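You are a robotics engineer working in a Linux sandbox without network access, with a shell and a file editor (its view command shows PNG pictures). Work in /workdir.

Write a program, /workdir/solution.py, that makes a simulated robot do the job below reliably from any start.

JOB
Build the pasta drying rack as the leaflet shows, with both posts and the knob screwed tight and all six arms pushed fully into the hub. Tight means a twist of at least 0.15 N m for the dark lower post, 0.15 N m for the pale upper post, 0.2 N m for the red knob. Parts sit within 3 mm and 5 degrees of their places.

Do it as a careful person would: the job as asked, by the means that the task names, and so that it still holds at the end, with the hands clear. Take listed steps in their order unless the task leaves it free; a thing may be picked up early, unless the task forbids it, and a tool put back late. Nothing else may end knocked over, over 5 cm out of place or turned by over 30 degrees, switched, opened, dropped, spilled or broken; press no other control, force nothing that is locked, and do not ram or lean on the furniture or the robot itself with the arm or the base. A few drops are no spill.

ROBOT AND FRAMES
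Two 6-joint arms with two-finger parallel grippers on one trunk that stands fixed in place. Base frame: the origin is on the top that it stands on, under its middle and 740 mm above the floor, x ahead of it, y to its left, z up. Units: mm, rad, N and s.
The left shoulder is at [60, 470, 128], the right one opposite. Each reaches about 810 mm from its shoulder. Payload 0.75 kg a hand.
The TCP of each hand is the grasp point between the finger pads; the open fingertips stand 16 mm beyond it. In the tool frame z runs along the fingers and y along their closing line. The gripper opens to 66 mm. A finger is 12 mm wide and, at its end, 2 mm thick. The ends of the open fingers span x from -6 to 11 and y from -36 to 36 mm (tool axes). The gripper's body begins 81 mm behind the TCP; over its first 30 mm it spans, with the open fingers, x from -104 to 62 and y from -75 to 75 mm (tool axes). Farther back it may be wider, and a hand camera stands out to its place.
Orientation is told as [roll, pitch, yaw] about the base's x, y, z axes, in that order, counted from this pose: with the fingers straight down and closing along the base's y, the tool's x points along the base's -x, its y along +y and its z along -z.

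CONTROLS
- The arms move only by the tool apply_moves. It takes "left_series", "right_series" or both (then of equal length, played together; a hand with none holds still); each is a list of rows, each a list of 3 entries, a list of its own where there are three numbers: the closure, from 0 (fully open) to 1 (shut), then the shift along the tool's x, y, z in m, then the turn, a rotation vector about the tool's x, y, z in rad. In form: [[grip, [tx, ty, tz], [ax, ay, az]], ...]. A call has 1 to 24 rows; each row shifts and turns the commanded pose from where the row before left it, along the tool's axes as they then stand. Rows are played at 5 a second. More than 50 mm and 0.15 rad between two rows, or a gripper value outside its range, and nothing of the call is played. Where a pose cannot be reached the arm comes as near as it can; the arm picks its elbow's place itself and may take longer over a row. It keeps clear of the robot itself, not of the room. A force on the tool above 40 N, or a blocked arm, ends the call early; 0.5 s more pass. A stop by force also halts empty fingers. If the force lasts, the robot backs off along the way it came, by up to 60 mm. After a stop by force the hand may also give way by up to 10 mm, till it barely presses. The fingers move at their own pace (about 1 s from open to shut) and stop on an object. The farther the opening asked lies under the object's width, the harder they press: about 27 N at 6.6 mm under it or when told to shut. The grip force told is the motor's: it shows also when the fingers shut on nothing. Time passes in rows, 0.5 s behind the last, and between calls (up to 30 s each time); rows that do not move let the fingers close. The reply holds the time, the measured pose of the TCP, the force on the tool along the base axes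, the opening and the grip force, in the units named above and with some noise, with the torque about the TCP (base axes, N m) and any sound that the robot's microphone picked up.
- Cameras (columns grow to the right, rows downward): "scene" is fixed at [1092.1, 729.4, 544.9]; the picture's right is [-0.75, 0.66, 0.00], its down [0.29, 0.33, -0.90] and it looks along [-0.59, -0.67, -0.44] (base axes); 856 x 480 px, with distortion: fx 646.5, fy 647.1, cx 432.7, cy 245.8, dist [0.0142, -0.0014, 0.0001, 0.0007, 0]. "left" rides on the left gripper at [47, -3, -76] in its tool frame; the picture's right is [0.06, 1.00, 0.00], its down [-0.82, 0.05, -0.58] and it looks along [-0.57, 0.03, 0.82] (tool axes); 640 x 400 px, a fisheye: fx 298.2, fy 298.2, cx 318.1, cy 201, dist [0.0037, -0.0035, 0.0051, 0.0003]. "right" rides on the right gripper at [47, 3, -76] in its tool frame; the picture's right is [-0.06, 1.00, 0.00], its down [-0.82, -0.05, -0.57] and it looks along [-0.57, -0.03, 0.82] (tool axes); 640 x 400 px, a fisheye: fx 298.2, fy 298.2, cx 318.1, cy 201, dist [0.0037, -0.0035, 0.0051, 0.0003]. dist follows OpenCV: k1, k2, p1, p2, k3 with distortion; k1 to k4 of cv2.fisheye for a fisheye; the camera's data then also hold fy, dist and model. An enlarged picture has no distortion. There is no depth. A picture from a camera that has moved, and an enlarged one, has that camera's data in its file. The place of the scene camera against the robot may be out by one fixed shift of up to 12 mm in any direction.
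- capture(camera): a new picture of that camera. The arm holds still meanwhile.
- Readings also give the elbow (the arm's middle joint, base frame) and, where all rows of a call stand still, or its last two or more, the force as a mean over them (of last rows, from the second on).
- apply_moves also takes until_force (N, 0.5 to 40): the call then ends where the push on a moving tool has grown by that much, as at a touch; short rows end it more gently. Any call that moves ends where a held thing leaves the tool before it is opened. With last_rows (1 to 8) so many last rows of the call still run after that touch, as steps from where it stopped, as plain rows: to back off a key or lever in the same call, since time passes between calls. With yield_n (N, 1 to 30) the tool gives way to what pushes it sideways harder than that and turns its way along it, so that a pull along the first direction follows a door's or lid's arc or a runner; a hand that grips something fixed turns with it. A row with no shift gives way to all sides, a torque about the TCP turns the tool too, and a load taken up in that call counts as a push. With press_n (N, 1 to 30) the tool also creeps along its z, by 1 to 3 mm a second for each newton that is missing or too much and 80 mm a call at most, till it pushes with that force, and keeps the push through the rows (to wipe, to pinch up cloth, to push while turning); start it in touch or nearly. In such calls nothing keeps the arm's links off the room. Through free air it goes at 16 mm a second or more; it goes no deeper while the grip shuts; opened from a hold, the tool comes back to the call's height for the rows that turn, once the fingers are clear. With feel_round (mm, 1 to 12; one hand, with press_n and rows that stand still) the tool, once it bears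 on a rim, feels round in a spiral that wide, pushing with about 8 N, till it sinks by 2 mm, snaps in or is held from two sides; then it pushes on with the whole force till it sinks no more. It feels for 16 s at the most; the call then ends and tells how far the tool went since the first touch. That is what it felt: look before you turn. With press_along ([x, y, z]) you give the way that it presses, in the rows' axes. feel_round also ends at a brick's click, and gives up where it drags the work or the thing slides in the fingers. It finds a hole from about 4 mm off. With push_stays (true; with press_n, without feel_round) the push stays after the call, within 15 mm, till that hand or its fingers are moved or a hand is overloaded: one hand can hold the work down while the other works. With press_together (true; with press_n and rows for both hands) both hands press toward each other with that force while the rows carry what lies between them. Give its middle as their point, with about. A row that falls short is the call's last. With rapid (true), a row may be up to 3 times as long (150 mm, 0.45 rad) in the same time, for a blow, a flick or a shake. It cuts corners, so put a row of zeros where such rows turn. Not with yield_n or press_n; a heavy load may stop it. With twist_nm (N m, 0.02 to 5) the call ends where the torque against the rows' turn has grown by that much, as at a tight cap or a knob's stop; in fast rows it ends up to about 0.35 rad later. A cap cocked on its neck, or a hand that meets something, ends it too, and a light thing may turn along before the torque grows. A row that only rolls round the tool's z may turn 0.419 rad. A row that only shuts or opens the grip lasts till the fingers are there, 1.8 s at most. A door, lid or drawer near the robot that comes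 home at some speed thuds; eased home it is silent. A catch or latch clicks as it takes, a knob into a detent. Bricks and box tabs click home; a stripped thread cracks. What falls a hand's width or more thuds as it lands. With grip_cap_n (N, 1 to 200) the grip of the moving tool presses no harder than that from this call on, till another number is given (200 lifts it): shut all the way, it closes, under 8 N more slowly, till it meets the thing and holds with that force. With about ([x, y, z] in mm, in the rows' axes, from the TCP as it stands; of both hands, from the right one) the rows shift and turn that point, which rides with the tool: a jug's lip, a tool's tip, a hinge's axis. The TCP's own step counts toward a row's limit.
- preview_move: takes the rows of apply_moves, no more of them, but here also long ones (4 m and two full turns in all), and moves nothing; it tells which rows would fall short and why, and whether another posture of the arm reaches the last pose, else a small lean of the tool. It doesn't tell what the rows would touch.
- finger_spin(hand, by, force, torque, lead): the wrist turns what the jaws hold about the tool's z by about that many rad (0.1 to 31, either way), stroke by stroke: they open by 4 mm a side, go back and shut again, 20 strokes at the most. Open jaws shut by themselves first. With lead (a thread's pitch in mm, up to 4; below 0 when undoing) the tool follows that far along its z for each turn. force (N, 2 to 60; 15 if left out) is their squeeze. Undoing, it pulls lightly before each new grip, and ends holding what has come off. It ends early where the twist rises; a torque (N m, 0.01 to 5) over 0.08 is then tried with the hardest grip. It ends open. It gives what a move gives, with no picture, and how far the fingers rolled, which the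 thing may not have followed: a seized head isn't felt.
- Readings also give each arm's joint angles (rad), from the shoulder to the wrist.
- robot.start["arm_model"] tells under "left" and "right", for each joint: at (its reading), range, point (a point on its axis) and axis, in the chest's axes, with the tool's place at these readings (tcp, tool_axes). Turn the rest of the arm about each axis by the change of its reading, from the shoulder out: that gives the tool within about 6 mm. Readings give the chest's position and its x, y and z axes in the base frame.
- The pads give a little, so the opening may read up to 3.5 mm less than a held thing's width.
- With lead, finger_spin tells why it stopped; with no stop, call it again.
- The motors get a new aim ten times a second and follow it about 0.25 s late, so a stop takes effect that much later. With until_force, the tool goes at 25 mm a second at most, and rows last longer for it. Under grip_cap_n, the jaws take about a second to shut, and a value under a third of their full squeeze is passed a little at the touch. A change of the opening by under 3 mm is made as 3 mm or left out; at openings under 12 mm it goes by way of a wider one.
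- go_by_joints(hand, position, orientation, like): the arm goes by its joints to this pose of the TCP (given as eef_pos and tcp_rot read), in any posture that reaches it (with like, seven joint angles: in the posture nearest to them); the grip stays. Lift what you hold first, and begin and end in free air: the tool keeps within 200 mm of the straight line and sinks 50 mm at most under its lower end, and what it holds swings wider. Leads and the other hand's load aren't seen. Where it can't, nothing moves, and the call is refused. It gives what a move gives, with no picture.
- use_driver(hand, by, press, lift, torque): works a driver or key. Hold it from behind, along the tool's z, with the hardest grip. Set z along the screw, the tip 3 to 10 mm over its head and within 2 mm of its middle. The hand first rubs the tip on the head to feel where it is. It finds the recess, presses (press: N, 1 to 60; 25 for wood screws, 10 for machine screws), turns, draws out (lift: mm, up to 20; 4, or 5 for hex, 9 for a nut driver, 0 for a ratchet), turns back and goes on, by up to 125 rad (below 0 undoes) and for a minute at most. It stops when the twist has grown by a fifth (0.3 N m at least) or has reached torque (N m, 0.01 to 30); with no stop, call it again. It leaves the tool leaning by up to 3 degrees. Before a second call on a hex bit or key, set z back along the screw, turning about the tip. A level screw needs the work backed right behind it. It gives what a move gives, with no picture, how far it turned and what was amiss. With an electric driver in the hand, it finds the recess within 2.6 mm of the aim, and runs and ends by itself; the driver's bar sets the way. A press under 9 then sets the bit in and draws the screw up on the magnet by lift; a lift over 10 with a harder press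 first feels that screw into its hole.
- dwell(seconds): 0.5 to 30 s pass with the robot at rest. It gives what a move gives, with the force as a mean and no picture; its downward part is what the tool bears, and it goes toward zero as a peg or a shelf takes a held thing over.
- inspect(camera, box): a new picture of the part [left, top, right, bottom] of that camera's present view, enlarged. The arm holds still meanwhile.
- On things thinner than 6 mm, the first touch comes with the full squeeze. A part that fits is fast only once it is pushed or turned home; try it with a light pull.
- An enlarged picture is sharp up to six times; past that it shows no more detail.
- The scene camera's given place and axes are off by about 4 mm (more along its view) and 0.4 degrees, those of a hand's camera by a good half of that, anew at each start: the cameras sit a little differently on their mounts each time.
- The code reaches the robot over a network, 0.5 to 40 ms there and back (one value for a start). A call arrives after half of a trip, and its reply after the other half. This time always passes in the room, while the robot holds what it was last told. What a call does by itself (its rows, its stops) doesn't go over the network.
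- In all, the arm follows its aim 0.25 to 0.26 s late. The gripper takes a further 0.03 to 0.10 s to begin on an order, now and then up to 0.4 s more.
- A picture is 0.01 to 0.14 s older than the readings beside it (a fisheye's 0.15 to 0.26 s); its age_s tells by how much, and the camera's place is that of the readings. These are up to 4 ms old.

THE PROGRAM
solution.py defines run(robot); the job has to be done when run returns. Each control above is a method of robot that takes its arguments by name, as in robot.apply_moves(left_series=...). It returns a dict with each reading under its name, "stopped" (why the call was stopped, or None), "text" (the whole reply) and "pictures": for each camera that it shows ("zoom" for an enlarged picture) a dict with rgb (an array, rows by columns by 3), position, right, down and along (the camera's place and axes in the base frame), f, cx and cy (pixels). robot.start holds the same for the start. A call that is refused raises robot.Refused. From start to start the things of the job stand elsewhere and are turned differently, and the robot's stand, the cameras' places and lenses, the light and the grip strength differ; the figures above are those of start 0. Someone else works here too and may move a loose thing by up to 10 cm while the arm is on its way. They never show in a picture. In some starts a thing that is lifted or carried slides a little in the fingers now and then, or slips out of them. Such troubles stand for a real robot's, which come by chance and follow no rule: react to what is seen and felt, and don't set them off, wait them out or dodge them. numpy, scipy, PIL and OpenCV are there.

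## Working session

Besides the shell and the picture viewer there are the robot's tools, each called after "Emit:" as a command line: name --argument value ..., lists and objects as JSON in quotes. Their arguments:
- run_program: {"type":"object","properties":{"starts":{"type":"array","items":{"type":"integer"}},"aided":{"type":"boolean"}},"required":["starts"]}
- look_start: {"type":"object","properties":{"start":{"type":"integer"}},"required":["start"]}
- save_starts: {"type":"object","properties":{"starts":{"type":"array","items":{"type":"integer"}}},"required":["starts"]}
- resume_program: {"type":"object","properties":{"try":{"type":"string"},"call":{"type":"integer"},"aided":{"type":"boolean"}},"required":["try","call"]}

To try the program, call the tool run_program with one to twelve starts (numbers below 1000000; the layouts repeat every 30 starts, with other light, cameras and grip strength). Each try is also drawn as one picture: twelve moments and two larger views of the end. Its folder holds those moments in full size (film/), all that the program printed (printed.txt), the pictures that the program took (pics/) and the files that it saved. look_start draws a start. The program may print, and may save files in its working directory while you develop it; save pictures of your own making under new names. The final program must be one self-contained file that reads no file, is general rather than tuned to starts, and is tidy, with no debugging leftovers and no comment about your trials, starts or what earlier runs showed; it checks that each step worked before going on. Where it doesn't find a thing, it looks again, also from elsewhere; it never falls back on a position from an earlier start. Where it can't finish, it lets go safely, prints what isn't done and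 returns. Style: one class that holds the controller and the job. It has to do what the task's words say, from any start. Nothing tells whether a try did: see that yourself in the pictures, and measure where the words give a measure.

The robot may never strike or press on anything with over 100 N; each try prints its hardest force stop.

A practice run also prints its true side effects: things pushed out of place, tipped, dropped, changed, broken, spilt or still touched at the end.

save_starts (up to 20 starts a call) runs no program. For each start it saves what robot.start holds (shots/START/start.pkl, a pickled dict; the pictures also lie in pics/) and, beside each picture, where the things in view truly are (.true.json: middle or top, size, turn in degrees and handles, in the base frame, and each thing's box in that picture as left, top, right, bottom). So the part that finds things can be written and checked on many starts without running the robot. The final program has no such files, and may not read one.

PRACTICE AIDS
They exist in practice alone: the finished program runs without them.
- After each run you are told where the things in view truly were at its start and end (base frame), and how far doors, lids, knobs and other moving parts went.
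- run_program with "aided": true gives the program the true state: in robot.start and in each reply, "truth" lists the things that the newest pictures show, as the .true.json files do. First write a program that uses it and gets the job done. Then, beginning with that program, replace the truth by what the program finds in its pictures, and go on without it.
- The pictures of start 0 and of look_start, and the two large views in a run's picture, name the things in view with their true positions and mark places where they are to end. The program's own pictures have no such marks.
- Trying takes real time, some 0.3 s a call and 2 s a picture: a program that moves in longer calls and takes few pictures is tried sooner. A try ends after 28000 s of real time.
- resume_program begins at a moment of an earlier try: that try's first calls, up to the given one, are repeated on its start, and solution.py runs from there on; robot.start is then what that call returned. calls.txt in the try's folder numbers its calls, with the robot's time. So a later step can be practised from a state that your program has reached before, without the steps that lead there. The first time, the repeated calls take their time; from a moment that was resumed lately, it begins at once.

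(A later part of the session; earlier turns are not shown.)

View /workdir/runs/027_start13/film.png

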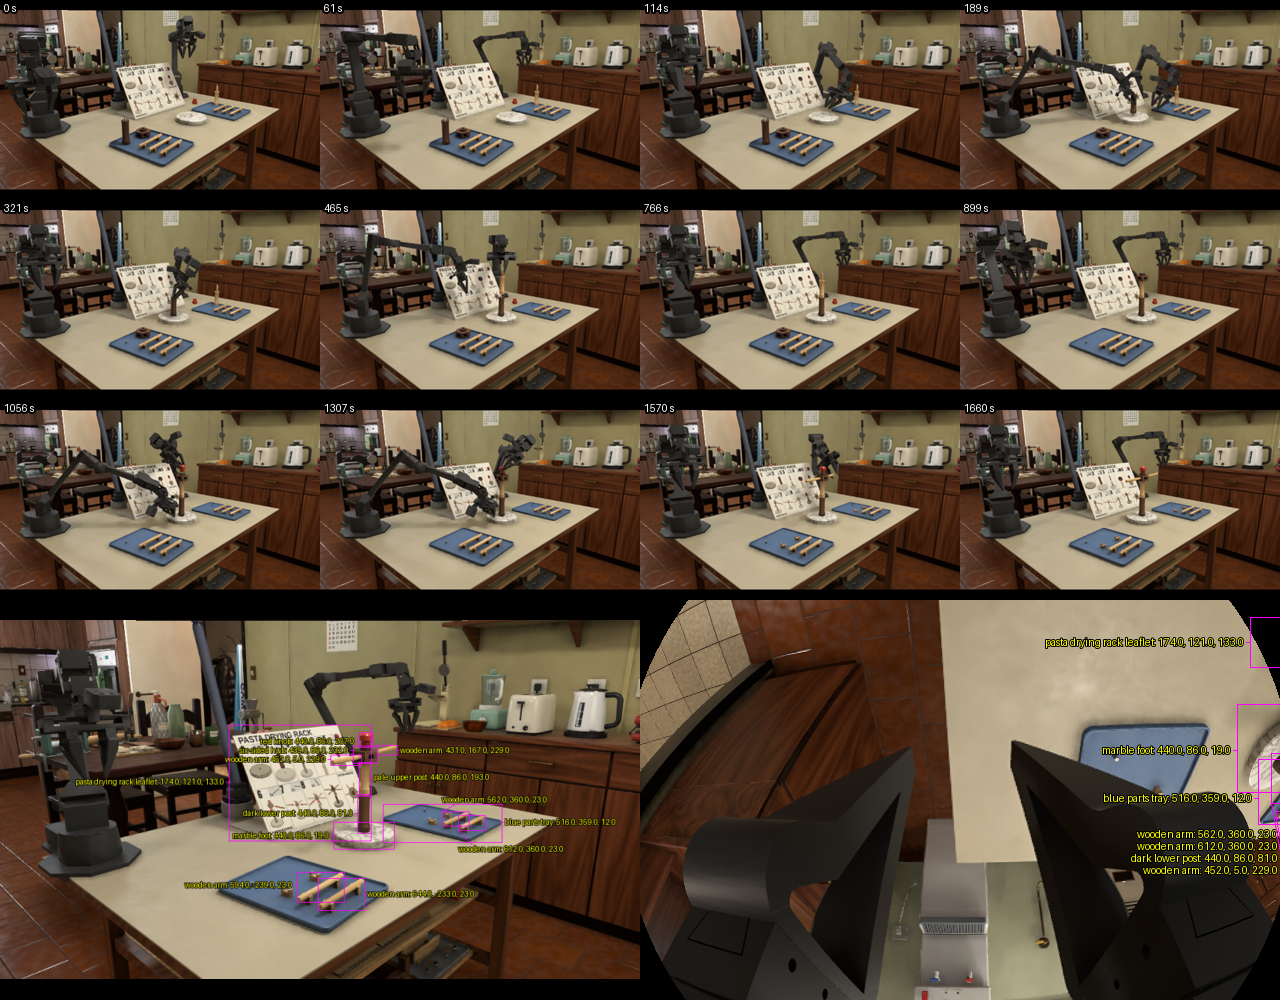

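```bash
cd /workdir; wc -l src/*.py; cat src/q_spokes.py
```

```text
    87 src/a_head.py
   252 src/b_shapes.py
   100 src/c_views.py
   287 src/d_fit.py
   126 src/e_arm.py
    94 src/f_grasps.py
   102 src/g_find.py
   315 src/k_robot.py
   180 src/l_look.py
   253 src/n_handle.py
   249 src/p_rack.py
   345 src/q_spokes.py
    70 src/r_job.py
  2460 total

    # ------------------------------------------------------------ the wooden arms

    def hole_way(self, hole):
        return self.hub.at[:3, :3] @ HOLES[hole]

    def spoke_pose(self, hole, depth, roll=0.0, end=1):
        """The pose of a wooden arm with one end or the other so deep in a hole. Without roll, its upper side is up."""
        way = HOLES[hole]
        return self.hub.at @ pose(way * (HUB_FLAT + 70 - depth) + EZ * HOLE_Z, turn(way * roll) @ frame(way * end, EZ))

    def tool_for(self, arm, hole, depth, roll):
        hold = arm.load.links[-1].at
        return self.spoke_pose(hole, depth, roll, np.sign(hold[0, 2])) @ inv(hold)

    def tip_in_hole(self, dowel, hole):
        """A wooden arm's inner end against the mouth of a hole: to the side, upward and inward."""
        ends = apply(inv(self.hub.at) @ dowel.at, [70 * EZ, -70 * EZ]) - HOLES[hole] * HUB_FLAT - EZ * HOLE_Z
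        return ends[np.argmin(ends @ HOLES[hole])] @ np.column_stack([np.cross(EZ, HOLES[hole]), EZ, -HOLES[hole]])

    def depth_in(self, dowel, hole):
        """How deep a wooden arm sits in a hole; below zero if it is not in it."""
        side, up, depth = self.tip_in_hole(dowel, hole)
        return depth if np.hypot(side, up) < 3.5 and depth < HOLE_DEPTH + 6 else min(depth, -1.0)

    def on_spoke(self, hole, reach):
        """The point of a wooden arm's axis that lies so far from the hub's, and its way from there to the hole's axis."""
        dowel, way, centre = self.spokes[hole], self.hole_way(hole), apply(self.hub.at, EZ * HOLE_Z)
        point = apply(dowel.at, EZ * (reach - (dowel.at[:3, 3] - centre) @ way) / (dowel.at[:3, 2] @ way))
        return point, centre + way * reach - point

    def outer_end(self, hole):
        dowel = self.spokes[hole]
        return apply(dowel.at, 70 * EZ * np.sign(dowel.at[:3, 2] @ self.hole_way(hole)))

    def seek_spoke(self, hole, views):
        """Tries a wooden arm in all the ways that it can sit in its hole, and leaves it in the one that fits best."""
        dowel, way = self.spokes[hole], HOLES[hole]
        own, pivot = dowel.links[-1], way * (HUB_FLAT - 6) + EZ * HOLE_Z
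        low, high = np.array([HOLE_DEPTH if dowel.home else 3, -11, -11]), np.array([HOLE_DEPTH + 1.5 * (not dowel.home), 11, 11])

        def seated(tried):
            axes = frame(np.column_stack([np.full(len(tried), 125), tried[:, 1:]]) @ [way, np.cross(EZ, way), EZ], EZ)
            return axes, pivot + axes[..., 2] * (76 - tried[:, :1])

        chance, tried, before = np.random.default_rng(0), np.array([[HOLE_DEPTH, 0, 0]]), own.at[:3, 3]
        for reach, count in ((1.6, 600 if dowel.home else 3000), (0.8, 800), (0.4, 500), (0.2, 300), (0, 0)):
            axes, origins = seated(tried)
            reset(own, pose(origins[0], axes[0]))
            self.place_parts()
            if not count:
                break
            fresh = chance.uniform(low, high, (count, 3)) if len(tried) == 1 else tried[np.arange(count) % len(tried)]
            tried = np.clip(np.vstack([tried, fresh + chance.normal(0, reach, (count, 3)) * [2, 1, 1]]), low, high)
            axes, origins = seated(tried)
            outlines = (visible_outline(view, dowel, self.parts, 8.0) for view in views)
            score = sum((agreement(seen, self.hub.at[:3, :3] @ axes, apply(self.hub.at, origins), reach)
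                         for seen in outlines if seen), -0.004 * ((origins - before) ** 2).sum(1))
            tried = tried[np.argsort(-score)[:int(25 * reach)]]
        blur(own, (0.15, 0.15, 0.1 if dowel.home else 0.5), (0.2, 0.2, 0), frame(way, EZ), pivot)

    def look_at_hub(self, arms, holes=(), shift=1.5):
        """Measures the hub, the wooden arms that are held at it and those in the holes; tells whether all were seen."""
        loads, spokes = [arm.load for arm in arms if arm.load], [self.spokes[hole] for hole in holes]
        for doubt in (shift, 4 * shift + 4):
            blur(self.foot.links[0], (doubt, doubt, 0.2), (0.1, 0.1, 0))
            blur(self.hub.links[-1], 0.02, (0, 0, doubt))
            for load in loads:
                end_hidden = doubt == shift and max(self.depth_in(load, hole) for hole in range(6)) > 0
                blur(load.links[-1], (0.15 if end_hidden else doubt, 0.1, 0.4 * doubt), (0.2, doubt, 0.3), about=np.zeros(3))
            window = middle(self.hub) + np.array([[x, y, z] for x in (-45, 45) for y in (-45, 45) for z in (-25, 25)])
            wide = np.vstack([window] + [apply(b.at, skin("arm")) for b in loads + spokes])
            ends = np.array([self.outer_end(hole) + EZ * z for hole in holes for z in (-14, 14)]).reshape(-1, 3)
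            views = [self.picture(arm.camera, np.vstack([window, apply(arm.joints.at, [0, 0, 10]),
                                                         ends[norm(ends - arm.joints.at[:3, 3], axis=1) < 110]])) for arm in arms]
            views = [view for view in views + [self.picture(self.scene, wide, 10.0)] if view]
            seen = self.look([self.pale, self.hub, self.knob] + loads, views)
            if all(b in seen for b in [self.hub] + loads):
                for hole in holes:
                    self.seek_spoke(hole, views)
                if len(self.look(spokes, views)) == len(spokes):
                    return True
        return False

    def watch_hub(self, arms, holes=(), shift=1.5):
        if not self.look_at_hub(arms, holes, shift):
            raise RuntimeError("the hub or a wooden arm at it is not seen where it should be")

    def is_filled(self, arm, hole):
        """Looks whether a wooden arm that is out of the hands is in a hole, and counts it to the rack or as lost."""
        dowel = self.spokes.get(hole) or next((b for b in self.dowels if not self.knows(b)), None)
        if dowel is None:
            return False
        depth = self.depth_in(dowel, hole) if hole in self.spokes else 0
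        self.forget(dowel)
        reset(dowel.links[0], inv(self.hub.at) @ self.spoke_pose(hole, depth if depth > 2 else 10))
        dowel.links, dowel.home, self.spokes[hole] = self.hub.links + dowel.links, False, dowel
        self.remember(dowel)
        self.rack = [b for b in self.rack if b is not dowel]
        if norm((arm.joints.at - dowel.at)[:3, 3]) > 90:
            self.reach_for(arm, hole)
        if self.look_at_hub([arm], [hole], 2.5):
            self.rack.append(dowel)
        else:
            self.forget(self.spokes.pop(hole))
        self.park(arm)
        return hole in self.spokes

    def fetch_dowel(self, arm, hole):
        """Picks a wooden arm up, a lost one first, so that it can be offered to a hole with as little roll as may be."""
        dowel = min((b for b in self.dowels if b not in self.rack and b is not arm.other.load),
                    key=lambda b: norm(middle(b) - arm.shoulder) * self.knows(b))
        choices = [np.array([self.spoke_pose(hole, 14, rad(roll), end) for roll in rolls for end in (1, -1)])
                   for rolls in ((0,), (-6, 6), range(0, 360, 10))]
        self.fetch(dowel, choices, self.hole_way(hole) * 40, [arm])

    def free_rolls(self, arm, hole, depths, opening):
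        """What it costs to hold the wooden arm at a hole, for each of ROLLS."""
        q, costs = joints_for(arm, np.array([[self.tool_for(arm, hole, depth, roll) for roll in ROLLS] for depth in depths]))
        costs, upright = costs.max(0), np.array([self.tool_for(arm, hole, 0, roll)[2, 2] < -0.42 for roll in ROLLS])
        usable = np.isfinite(costs) & upright
        if usable.any():
            usable[usable] = self.clearances(arm, q[-1, usable], opening) > 2
        return np.where(usable, costs, np.inf)

    def present(self, arm, hole):
        """Brings the held wooden arm before a hole, if it can with the side up that was up before; returns its roll."""
        costs = self.free_rolls(arm, hole, (-22, 14), 34) + np.minimum((ROLLS / rad(4)) ** 2, 12)
        if not np.isfinite(costs).any():
            self.put_down(arm, np.vstack(self.free_rests(arm.load, [arm])))
            raise RuntimeError("a wooden arm cannot be brought to its hole as it is held")
        self.travel(arm, self.solved(arm, self.tool_for(arm, hole, -22, ROLLS[costs.argmin()])), 12.0)
        return ROLLS[costs.argmin()]

    def watch_load(self, arm):
        seen = self.look_at_hub([arm])
        if not self.holds(arm):
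            raise RuntimeError("a wooden arm slipped out of the fingers")
        if not seen and not (self.look_at_load(arm) and self.look_at_hub([arm])):
            raise RuntimeError("the hub or the wooden arm before it is not seen")

    def try_depth(self, arm, hole, depth, roll, wiggle=0.0):
        """Moves the held wooden arm gently toward a depth in its hole, and wiggles it there by so many mm; returns the
        depth that it has then."""
        tool, way = self.tool_for(arm, hole, depth, roll), self.hole_way(hole)
        circle = [shifted(tool, turn(way * angle) @ EZ * wiggle) for angle in rad(np.arange(0, 361, 45)) if wiggle]
        self.glide([(arm, self.line(arm, tool) + list(self.solved(arm, np.array(circle + [tool]))))], 2.5, False)
        self.watch_load(arm)
        say('try', arm.name, hole, depth, 'wiggle', wiggle, 'roll %.0f' % np.degrees(roll), self.tip_in_hole(arm.load, hole), self.hub.at[:3, 3])
        return self.depth_in(arm.load, hole)

    def enter(self, arm, hole, roll):
        """Lines the held wooden arm up with a hole and works its end past the mouth."""
        for _ in range(4):
            self.watch_load(arm)
            for depth in (-6, -3) if self.depth_in(arm.load, hole) < 0 else ():
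                hold = arm.load.links[-1].at
                self.slide(arm, self.tool_for(arm, hole, depth, roll), 6.0, 1.0, apply(hold, -70 * EZ * np.sign(hold[0, 2])))
                self.watch_load(arm)
            if any(self.try_depth(arm, hole, 5.5, roll, wiggle) > ENTERED for wiggle in (0, 0.9, 1.6)):
                return
            if self.try_depth(arm, hole, -4, roll) > 1.5:
                return
        raise RuntimeError("a wooden arm does not go into its hole")

    def twist(self, arm, hole, roll):
        """Rolls the held wooden arm a step farther in its hole, if need be with a new grip; returns the tool's roll."""
        free = np.roll(np.isfinite(self.free_rolls(arm, hole, (2, 14), 30)), -np.abs(wrap(ROLLS - roll)).argmin())
        ahead, behind = (np.argmin(side) * (ROLLS[1] - ROLLS[0]) for side in (free[:0:-1], free[1:])[::int(arm.side)])
        if ahead < TWIST_STEP:
            depth, behind = self.depth_in(arm.load, hole), min(behind, 2 * TWIST_STEP)
            self.set_fingers(arm, 26)
            for step in np.linspace(0, behind, 4)[1:]:
                self.slide(arm, self.tool_for(arm, hole, depth, roll + arm.side * step), 8.0)
            roll, ahead = roll + arm.side * behind, ahead + behind
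            self.settle(arm, self.tool_for(arm, hole, depth, roll), 1.2)
            self.set_fingers(arm, 0.0)
            self.watch_load(arm)
        roll -= arm.side * min(ahead, TWIST_STEP)
        self.lower(arm, self.tool_for(arm, hole, 14, roll), 6.0)
        self.watch_load(arm)
        return roll

    def insert(self, arm, hole):
        """Puts a wooden arm into a hole till it holds against a light pull. One that finds no hold is twisted."""
        if not arm.load:
            self.fetch_dowel(arm, hole)
        roll = self.present(arm, hole)
        for _ in range(18):
            if self.depth_in(arm.load, hole) < ENTERED:
                self.enter(arm, hole, roll)
            rest = self.hub.at[:3, 3]
            if self.try_depth(arm, hole, 13.5, roll) > 9.3:
                roll, rest = self.twist(arm, hole, roll), self.hub.at[:3, 3]
            depth = self.depth_in(arm.load, hole)
            if self.try_depth(arm, hole, depth - 5.5, roll) > max(depth - 2.3, ENTERED):
                say('CAUGHT', _, arm.name, hole, 'az %.0f' % np.degrees(azimuth(self.hole_way(hole))), depth, 'rho %.0f' % np.degrees(np.arcsin(arm.joints.at[2, 1])))
                break
        else:
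            say('NEVER CAUGHT')
            self.try_depth(arm, hole, 15, roll)
        way = self.hole_way(hole)
        self.lower(arm, shifted(arm.joints.at, 0.8 * way * (way @ (rest - self.hub.at[:3, 3]))), 3.0)
        self.leave_in_hole(arm, hole)
        if not self.is_filled(arm, hole):
            raise RuntimeError("a wooden arm did not stay in its hole")

    def leave_in_hole(self, arm, hole):
        self.spokes[hole] = arm.load
        self.release(arm, 34, self.hub)
        self.slide(arm, backed(arm.joints.at, 35), 8.0)

    def press_inward(self, tools, way, strokes, least):
        """The left hand pushes against the way and the right one along it, each for its stroke (mm) and with the least
        force at the least: harder whenever they stall, and at the end less again. A hand that drives the other one back
        eases off, so the rack stays where it is."""
        def push(forces):
            stopped = self.exert([(arm, tool, -arm.side * way * force) for arm, tool, force in zip(self.arms, tools, forces)])
            return stopped, np.array([-arm.side * way @ (arm.joints.at[:3, 3] - at) for arm, at in zip(self.arms, starts)])

        starts, gone, farthest = [arm.joints.at[:3, 3] for arm in self.arms], np.zeros(2), np.zeros(2)
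        level, caps, stalls = 6, np.full(2, float(PUSH)), 0
        for _ in range(28):
            forces = np.minimum(level - np.clip(0.6 * (farthest - gone - 1), 0, 5)[::-1], caps)
            before, (stopped, gone) = gone, push(forces)
            farthest, stalled = np.maximum(farthest, gone), (gone - before).sum() < 1.2
            caps = np.where([norm(arm.force) > 35 for arm in self.arms], forces, caps)
            stalls = (stalls + 1) * stalled
            say('push', forces, gone, strokes, [round(float(norm(a.force))) for a in self.arms], watch(self, level))
            if stopped or (farthest - gone).max() > 14 or (gone - strokes).max() > 20:
                break
            if stalled and (level >= PUSH or level >= least and stalls >= 3 and gone.sum() > sum(strokes) - 2):
                break
            level += 3 * stalled
        for share in (0.7, 0.4, 0.15) if not stopped else ():
            push(forces * share)
        self.glide([(arm, [arm.q]) for arm in self.arms])

    def tools_along(self, hole, reach, contact):
        """Tool poses, leaning away from the hub and rolled in steps, with a point of the hand on a hole's axis."""
        axes = turn(EY * rad(20)) @ DOWN @ turn(EZ * np.pi)
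        on_axis = self.hub.at @ pose(HOLES[hole] * reach + EZ * HOLE_Z, frame(EZ, HOLES[hole]))
        return np.array([on_axis @ pose(r=turn(EX * rad(roll)) @ axes) @ pose(-np.array(contact)) for roll in LEANS])

    def handiest(self, arm, tools, opening, hole):
        """Of rows of tool poses, one row for each of LEANS, the one that is easiest and begins clear of everything."""
        costs = joints_for(arm, tools)[1].max(1) + (LEANS / 50) ** 2
        best = self.free_goal(arm, tools[:, 0], costs, opening, [self.spokes[hole]])
        if best is None:
            raise RuntimeError(f"the {arm.name} hand does not get to a wooden arm")
        return best

    def push_ends(self, holes, least):
        """Presses two opposite wooden arms into the hub, with the sides of the shut fingers on their ends."""
        hands, leans = list(zip(self.arms, holes)), {}

        def tool_at(hole, gap):
            on_axis = self.tools_along(hole, 0, PUSHER)[leans[hole]]
            return shifted(on_axis, self.outer_end(hole) + self.hole_way(hole) * gap - apply(on_axis, PUSHER))

        for arm, hole in hands:
            arm.asked = 34
            leans[hole] = self.handiest(arm, np.stack([self.tools_along(hole, r, PUSHER) for r in (186, 140)], 1), 34, hole)
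            self.travel(arm, self.solved(arm, tool_at(hole, 22)), 10.0)
        self.watch_hub(self.arms, holes)
        for arm, hole in hands:
            arm.asked = 0.0
            self.slide(arm, tool_at(hole, 2), 6.0, 1.2, PUSHER)
        self.press_inward([self.tools_along(hole, 150, PUSHER)[leans[hole]] for hole in holes], self.hole_way(holes[0]),
                          np.array([HOLE_DEPTH + 2 - self.depth_in(self.spokes[hole], hole) for hole in holes]), least)
        self.glide([(arm, self.line(arm, shifted(arm.joints.at, self.hole_way(hole) * 16))) for arm, hole in hands], 5.0)
        for arm in self.arms:
            self.set_fingers(arm, 34)
        self.watch_hub(self.arms, holes, 4.0)
        say('pushed', watch(self))

    def fit_pair(self, holes):
        """Puts two wooden arms into opposite holes and pushes them home."""
        self.locate(self.foot)
        self.watch_hub([], (), 4.0)
        for arm, hole in zip(self.arms, holes):
            if arm.load or not self.is_filled(arm, hole):
                self.insert(arm, hole)
        for least, doubt in ((18, 1.3), (27, 1.6), (PUSH, 3.0)):
            self.push_ends(holes, least)
            if min(self.depth_in(self.spokes[hole], hole) for hole in holes) > HOLE_DEPTH - doubt:
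                break
        else:
            raise RuntimeError("a wooden arm has not gone all the way into the hub")
        for hole in holes:
            self.spokes[hole].home = True

    def pinch_pose(self, hole, lean):
        return shifted(self.tools_along(hole, PINCH_REACH, PINCH)[lean], -self.on_spoke(hole, PINCH_REACH)[1])

    def reach_for(self, arm, hole, angle=0.0):
        """Takes a hand to a wooden arm on the rack, ready to grip it and turn the rack by the angle; returns its lean."""
        turns = np.array([turned(np.eye(4), -EZ * a, self.hub.at[:3, 3]) for a in np.linspace(0, angle, 8)])
        lean, arm.asked = self.handiest(arm, turns @ self.tools_along(hole, PINCH_REACH, PINCH)[:, None], 34, hole), 34
        self.travel(arm, self.solved(arm, backed(self.pinch_pose(hole, lean), 30)), 10.0)
        return lean

    def turn_rack(self, angle):
        """Turns the rack clockwise, the way that tightens it, by the two opposite wooden arms that the hands grip."""
        centre, before = self.hub.at[:3, 3], [arm.joints.at[:3, 3] for arm in self.arms]
        turns = np.array([turned(np.eye(4), -EZ * a, centre) for a in np.linspace(0, angle, 20)[1:]])
        self.glide([(arm, list(self.solved(arm, turns @ arm.joints.at))) for arm in self.arms], 12.0, False)
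        after = [arm.joints.at[:3, 3] for arm in self.arms]
        own, base = self.hub.links[-1], self.foot.links[0]
        own.at = own.at @ pose(r=turn(EZ * wrap(azimuth(after[0] - after[1]) - azimuth(before[0] - before[1]))))
        base.at = shifted(base.at, (np.mean(after, 0) - np.mean(before, 0)) * [1, 1, 0])
        self.place_parts()

    def straighten(self, holes, last):
        """Grips two opposite wooden arms and sets them true to their holes. But for the last pair, it first turns the
        rack by them till the next two holes face the hands."""
        hands = list(zip(self.arms, holes))
        self.watch_hub([], (), 1.5)
        angle = wrap(azimuth(self.hole_way((holes[0] + 1) % 6)) - FACING)
        angle *= not last and angle > rad(12)
        for arm, hole in hands:
            lean = self.reach_for(arm, hole, angle * 1.07)
            self.watch_hub([arm], [hole])
            self.slide(arm, self.pinch_pose(hole, lean), 8.0, 1.2)
        for arm in self.arms:
            self.set_fingers(arm, 0.0)
        if angle:
            self.turn_rack(angle)
        for attempt in range(6):
            self.watch_hub(self.arms, holes, 1.5 if attempt else 4.0)
            say('straighten', watch(self))
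            misses = [(arm, self.on_spoke(hole, PINCH_REACH)[1]) for arm, hole in hands]
            moves = [(arm, self.line(arm, shifted(arm.joints.at, miss))) for arm, miss in misses if norm(miss) > 1.2]
            if not moves:
                break
            self.glide(moves, 2.5)
        for arm in self.arms:
            self.set_fingers(arm, 34)
        for arm in self.arms:
            self.slide(arm, backed(arm.joints.at, 32), 8.0)
        self.watch_hub(self.arms, holes)
        say('let go', watch(self))
        if max(norm(self.on_spoke(hole, 80)[1]) for hole in holes) > 1.8:
            raise RuntimeError("a wooden arm does not stand straight")
        self.park_both()
```

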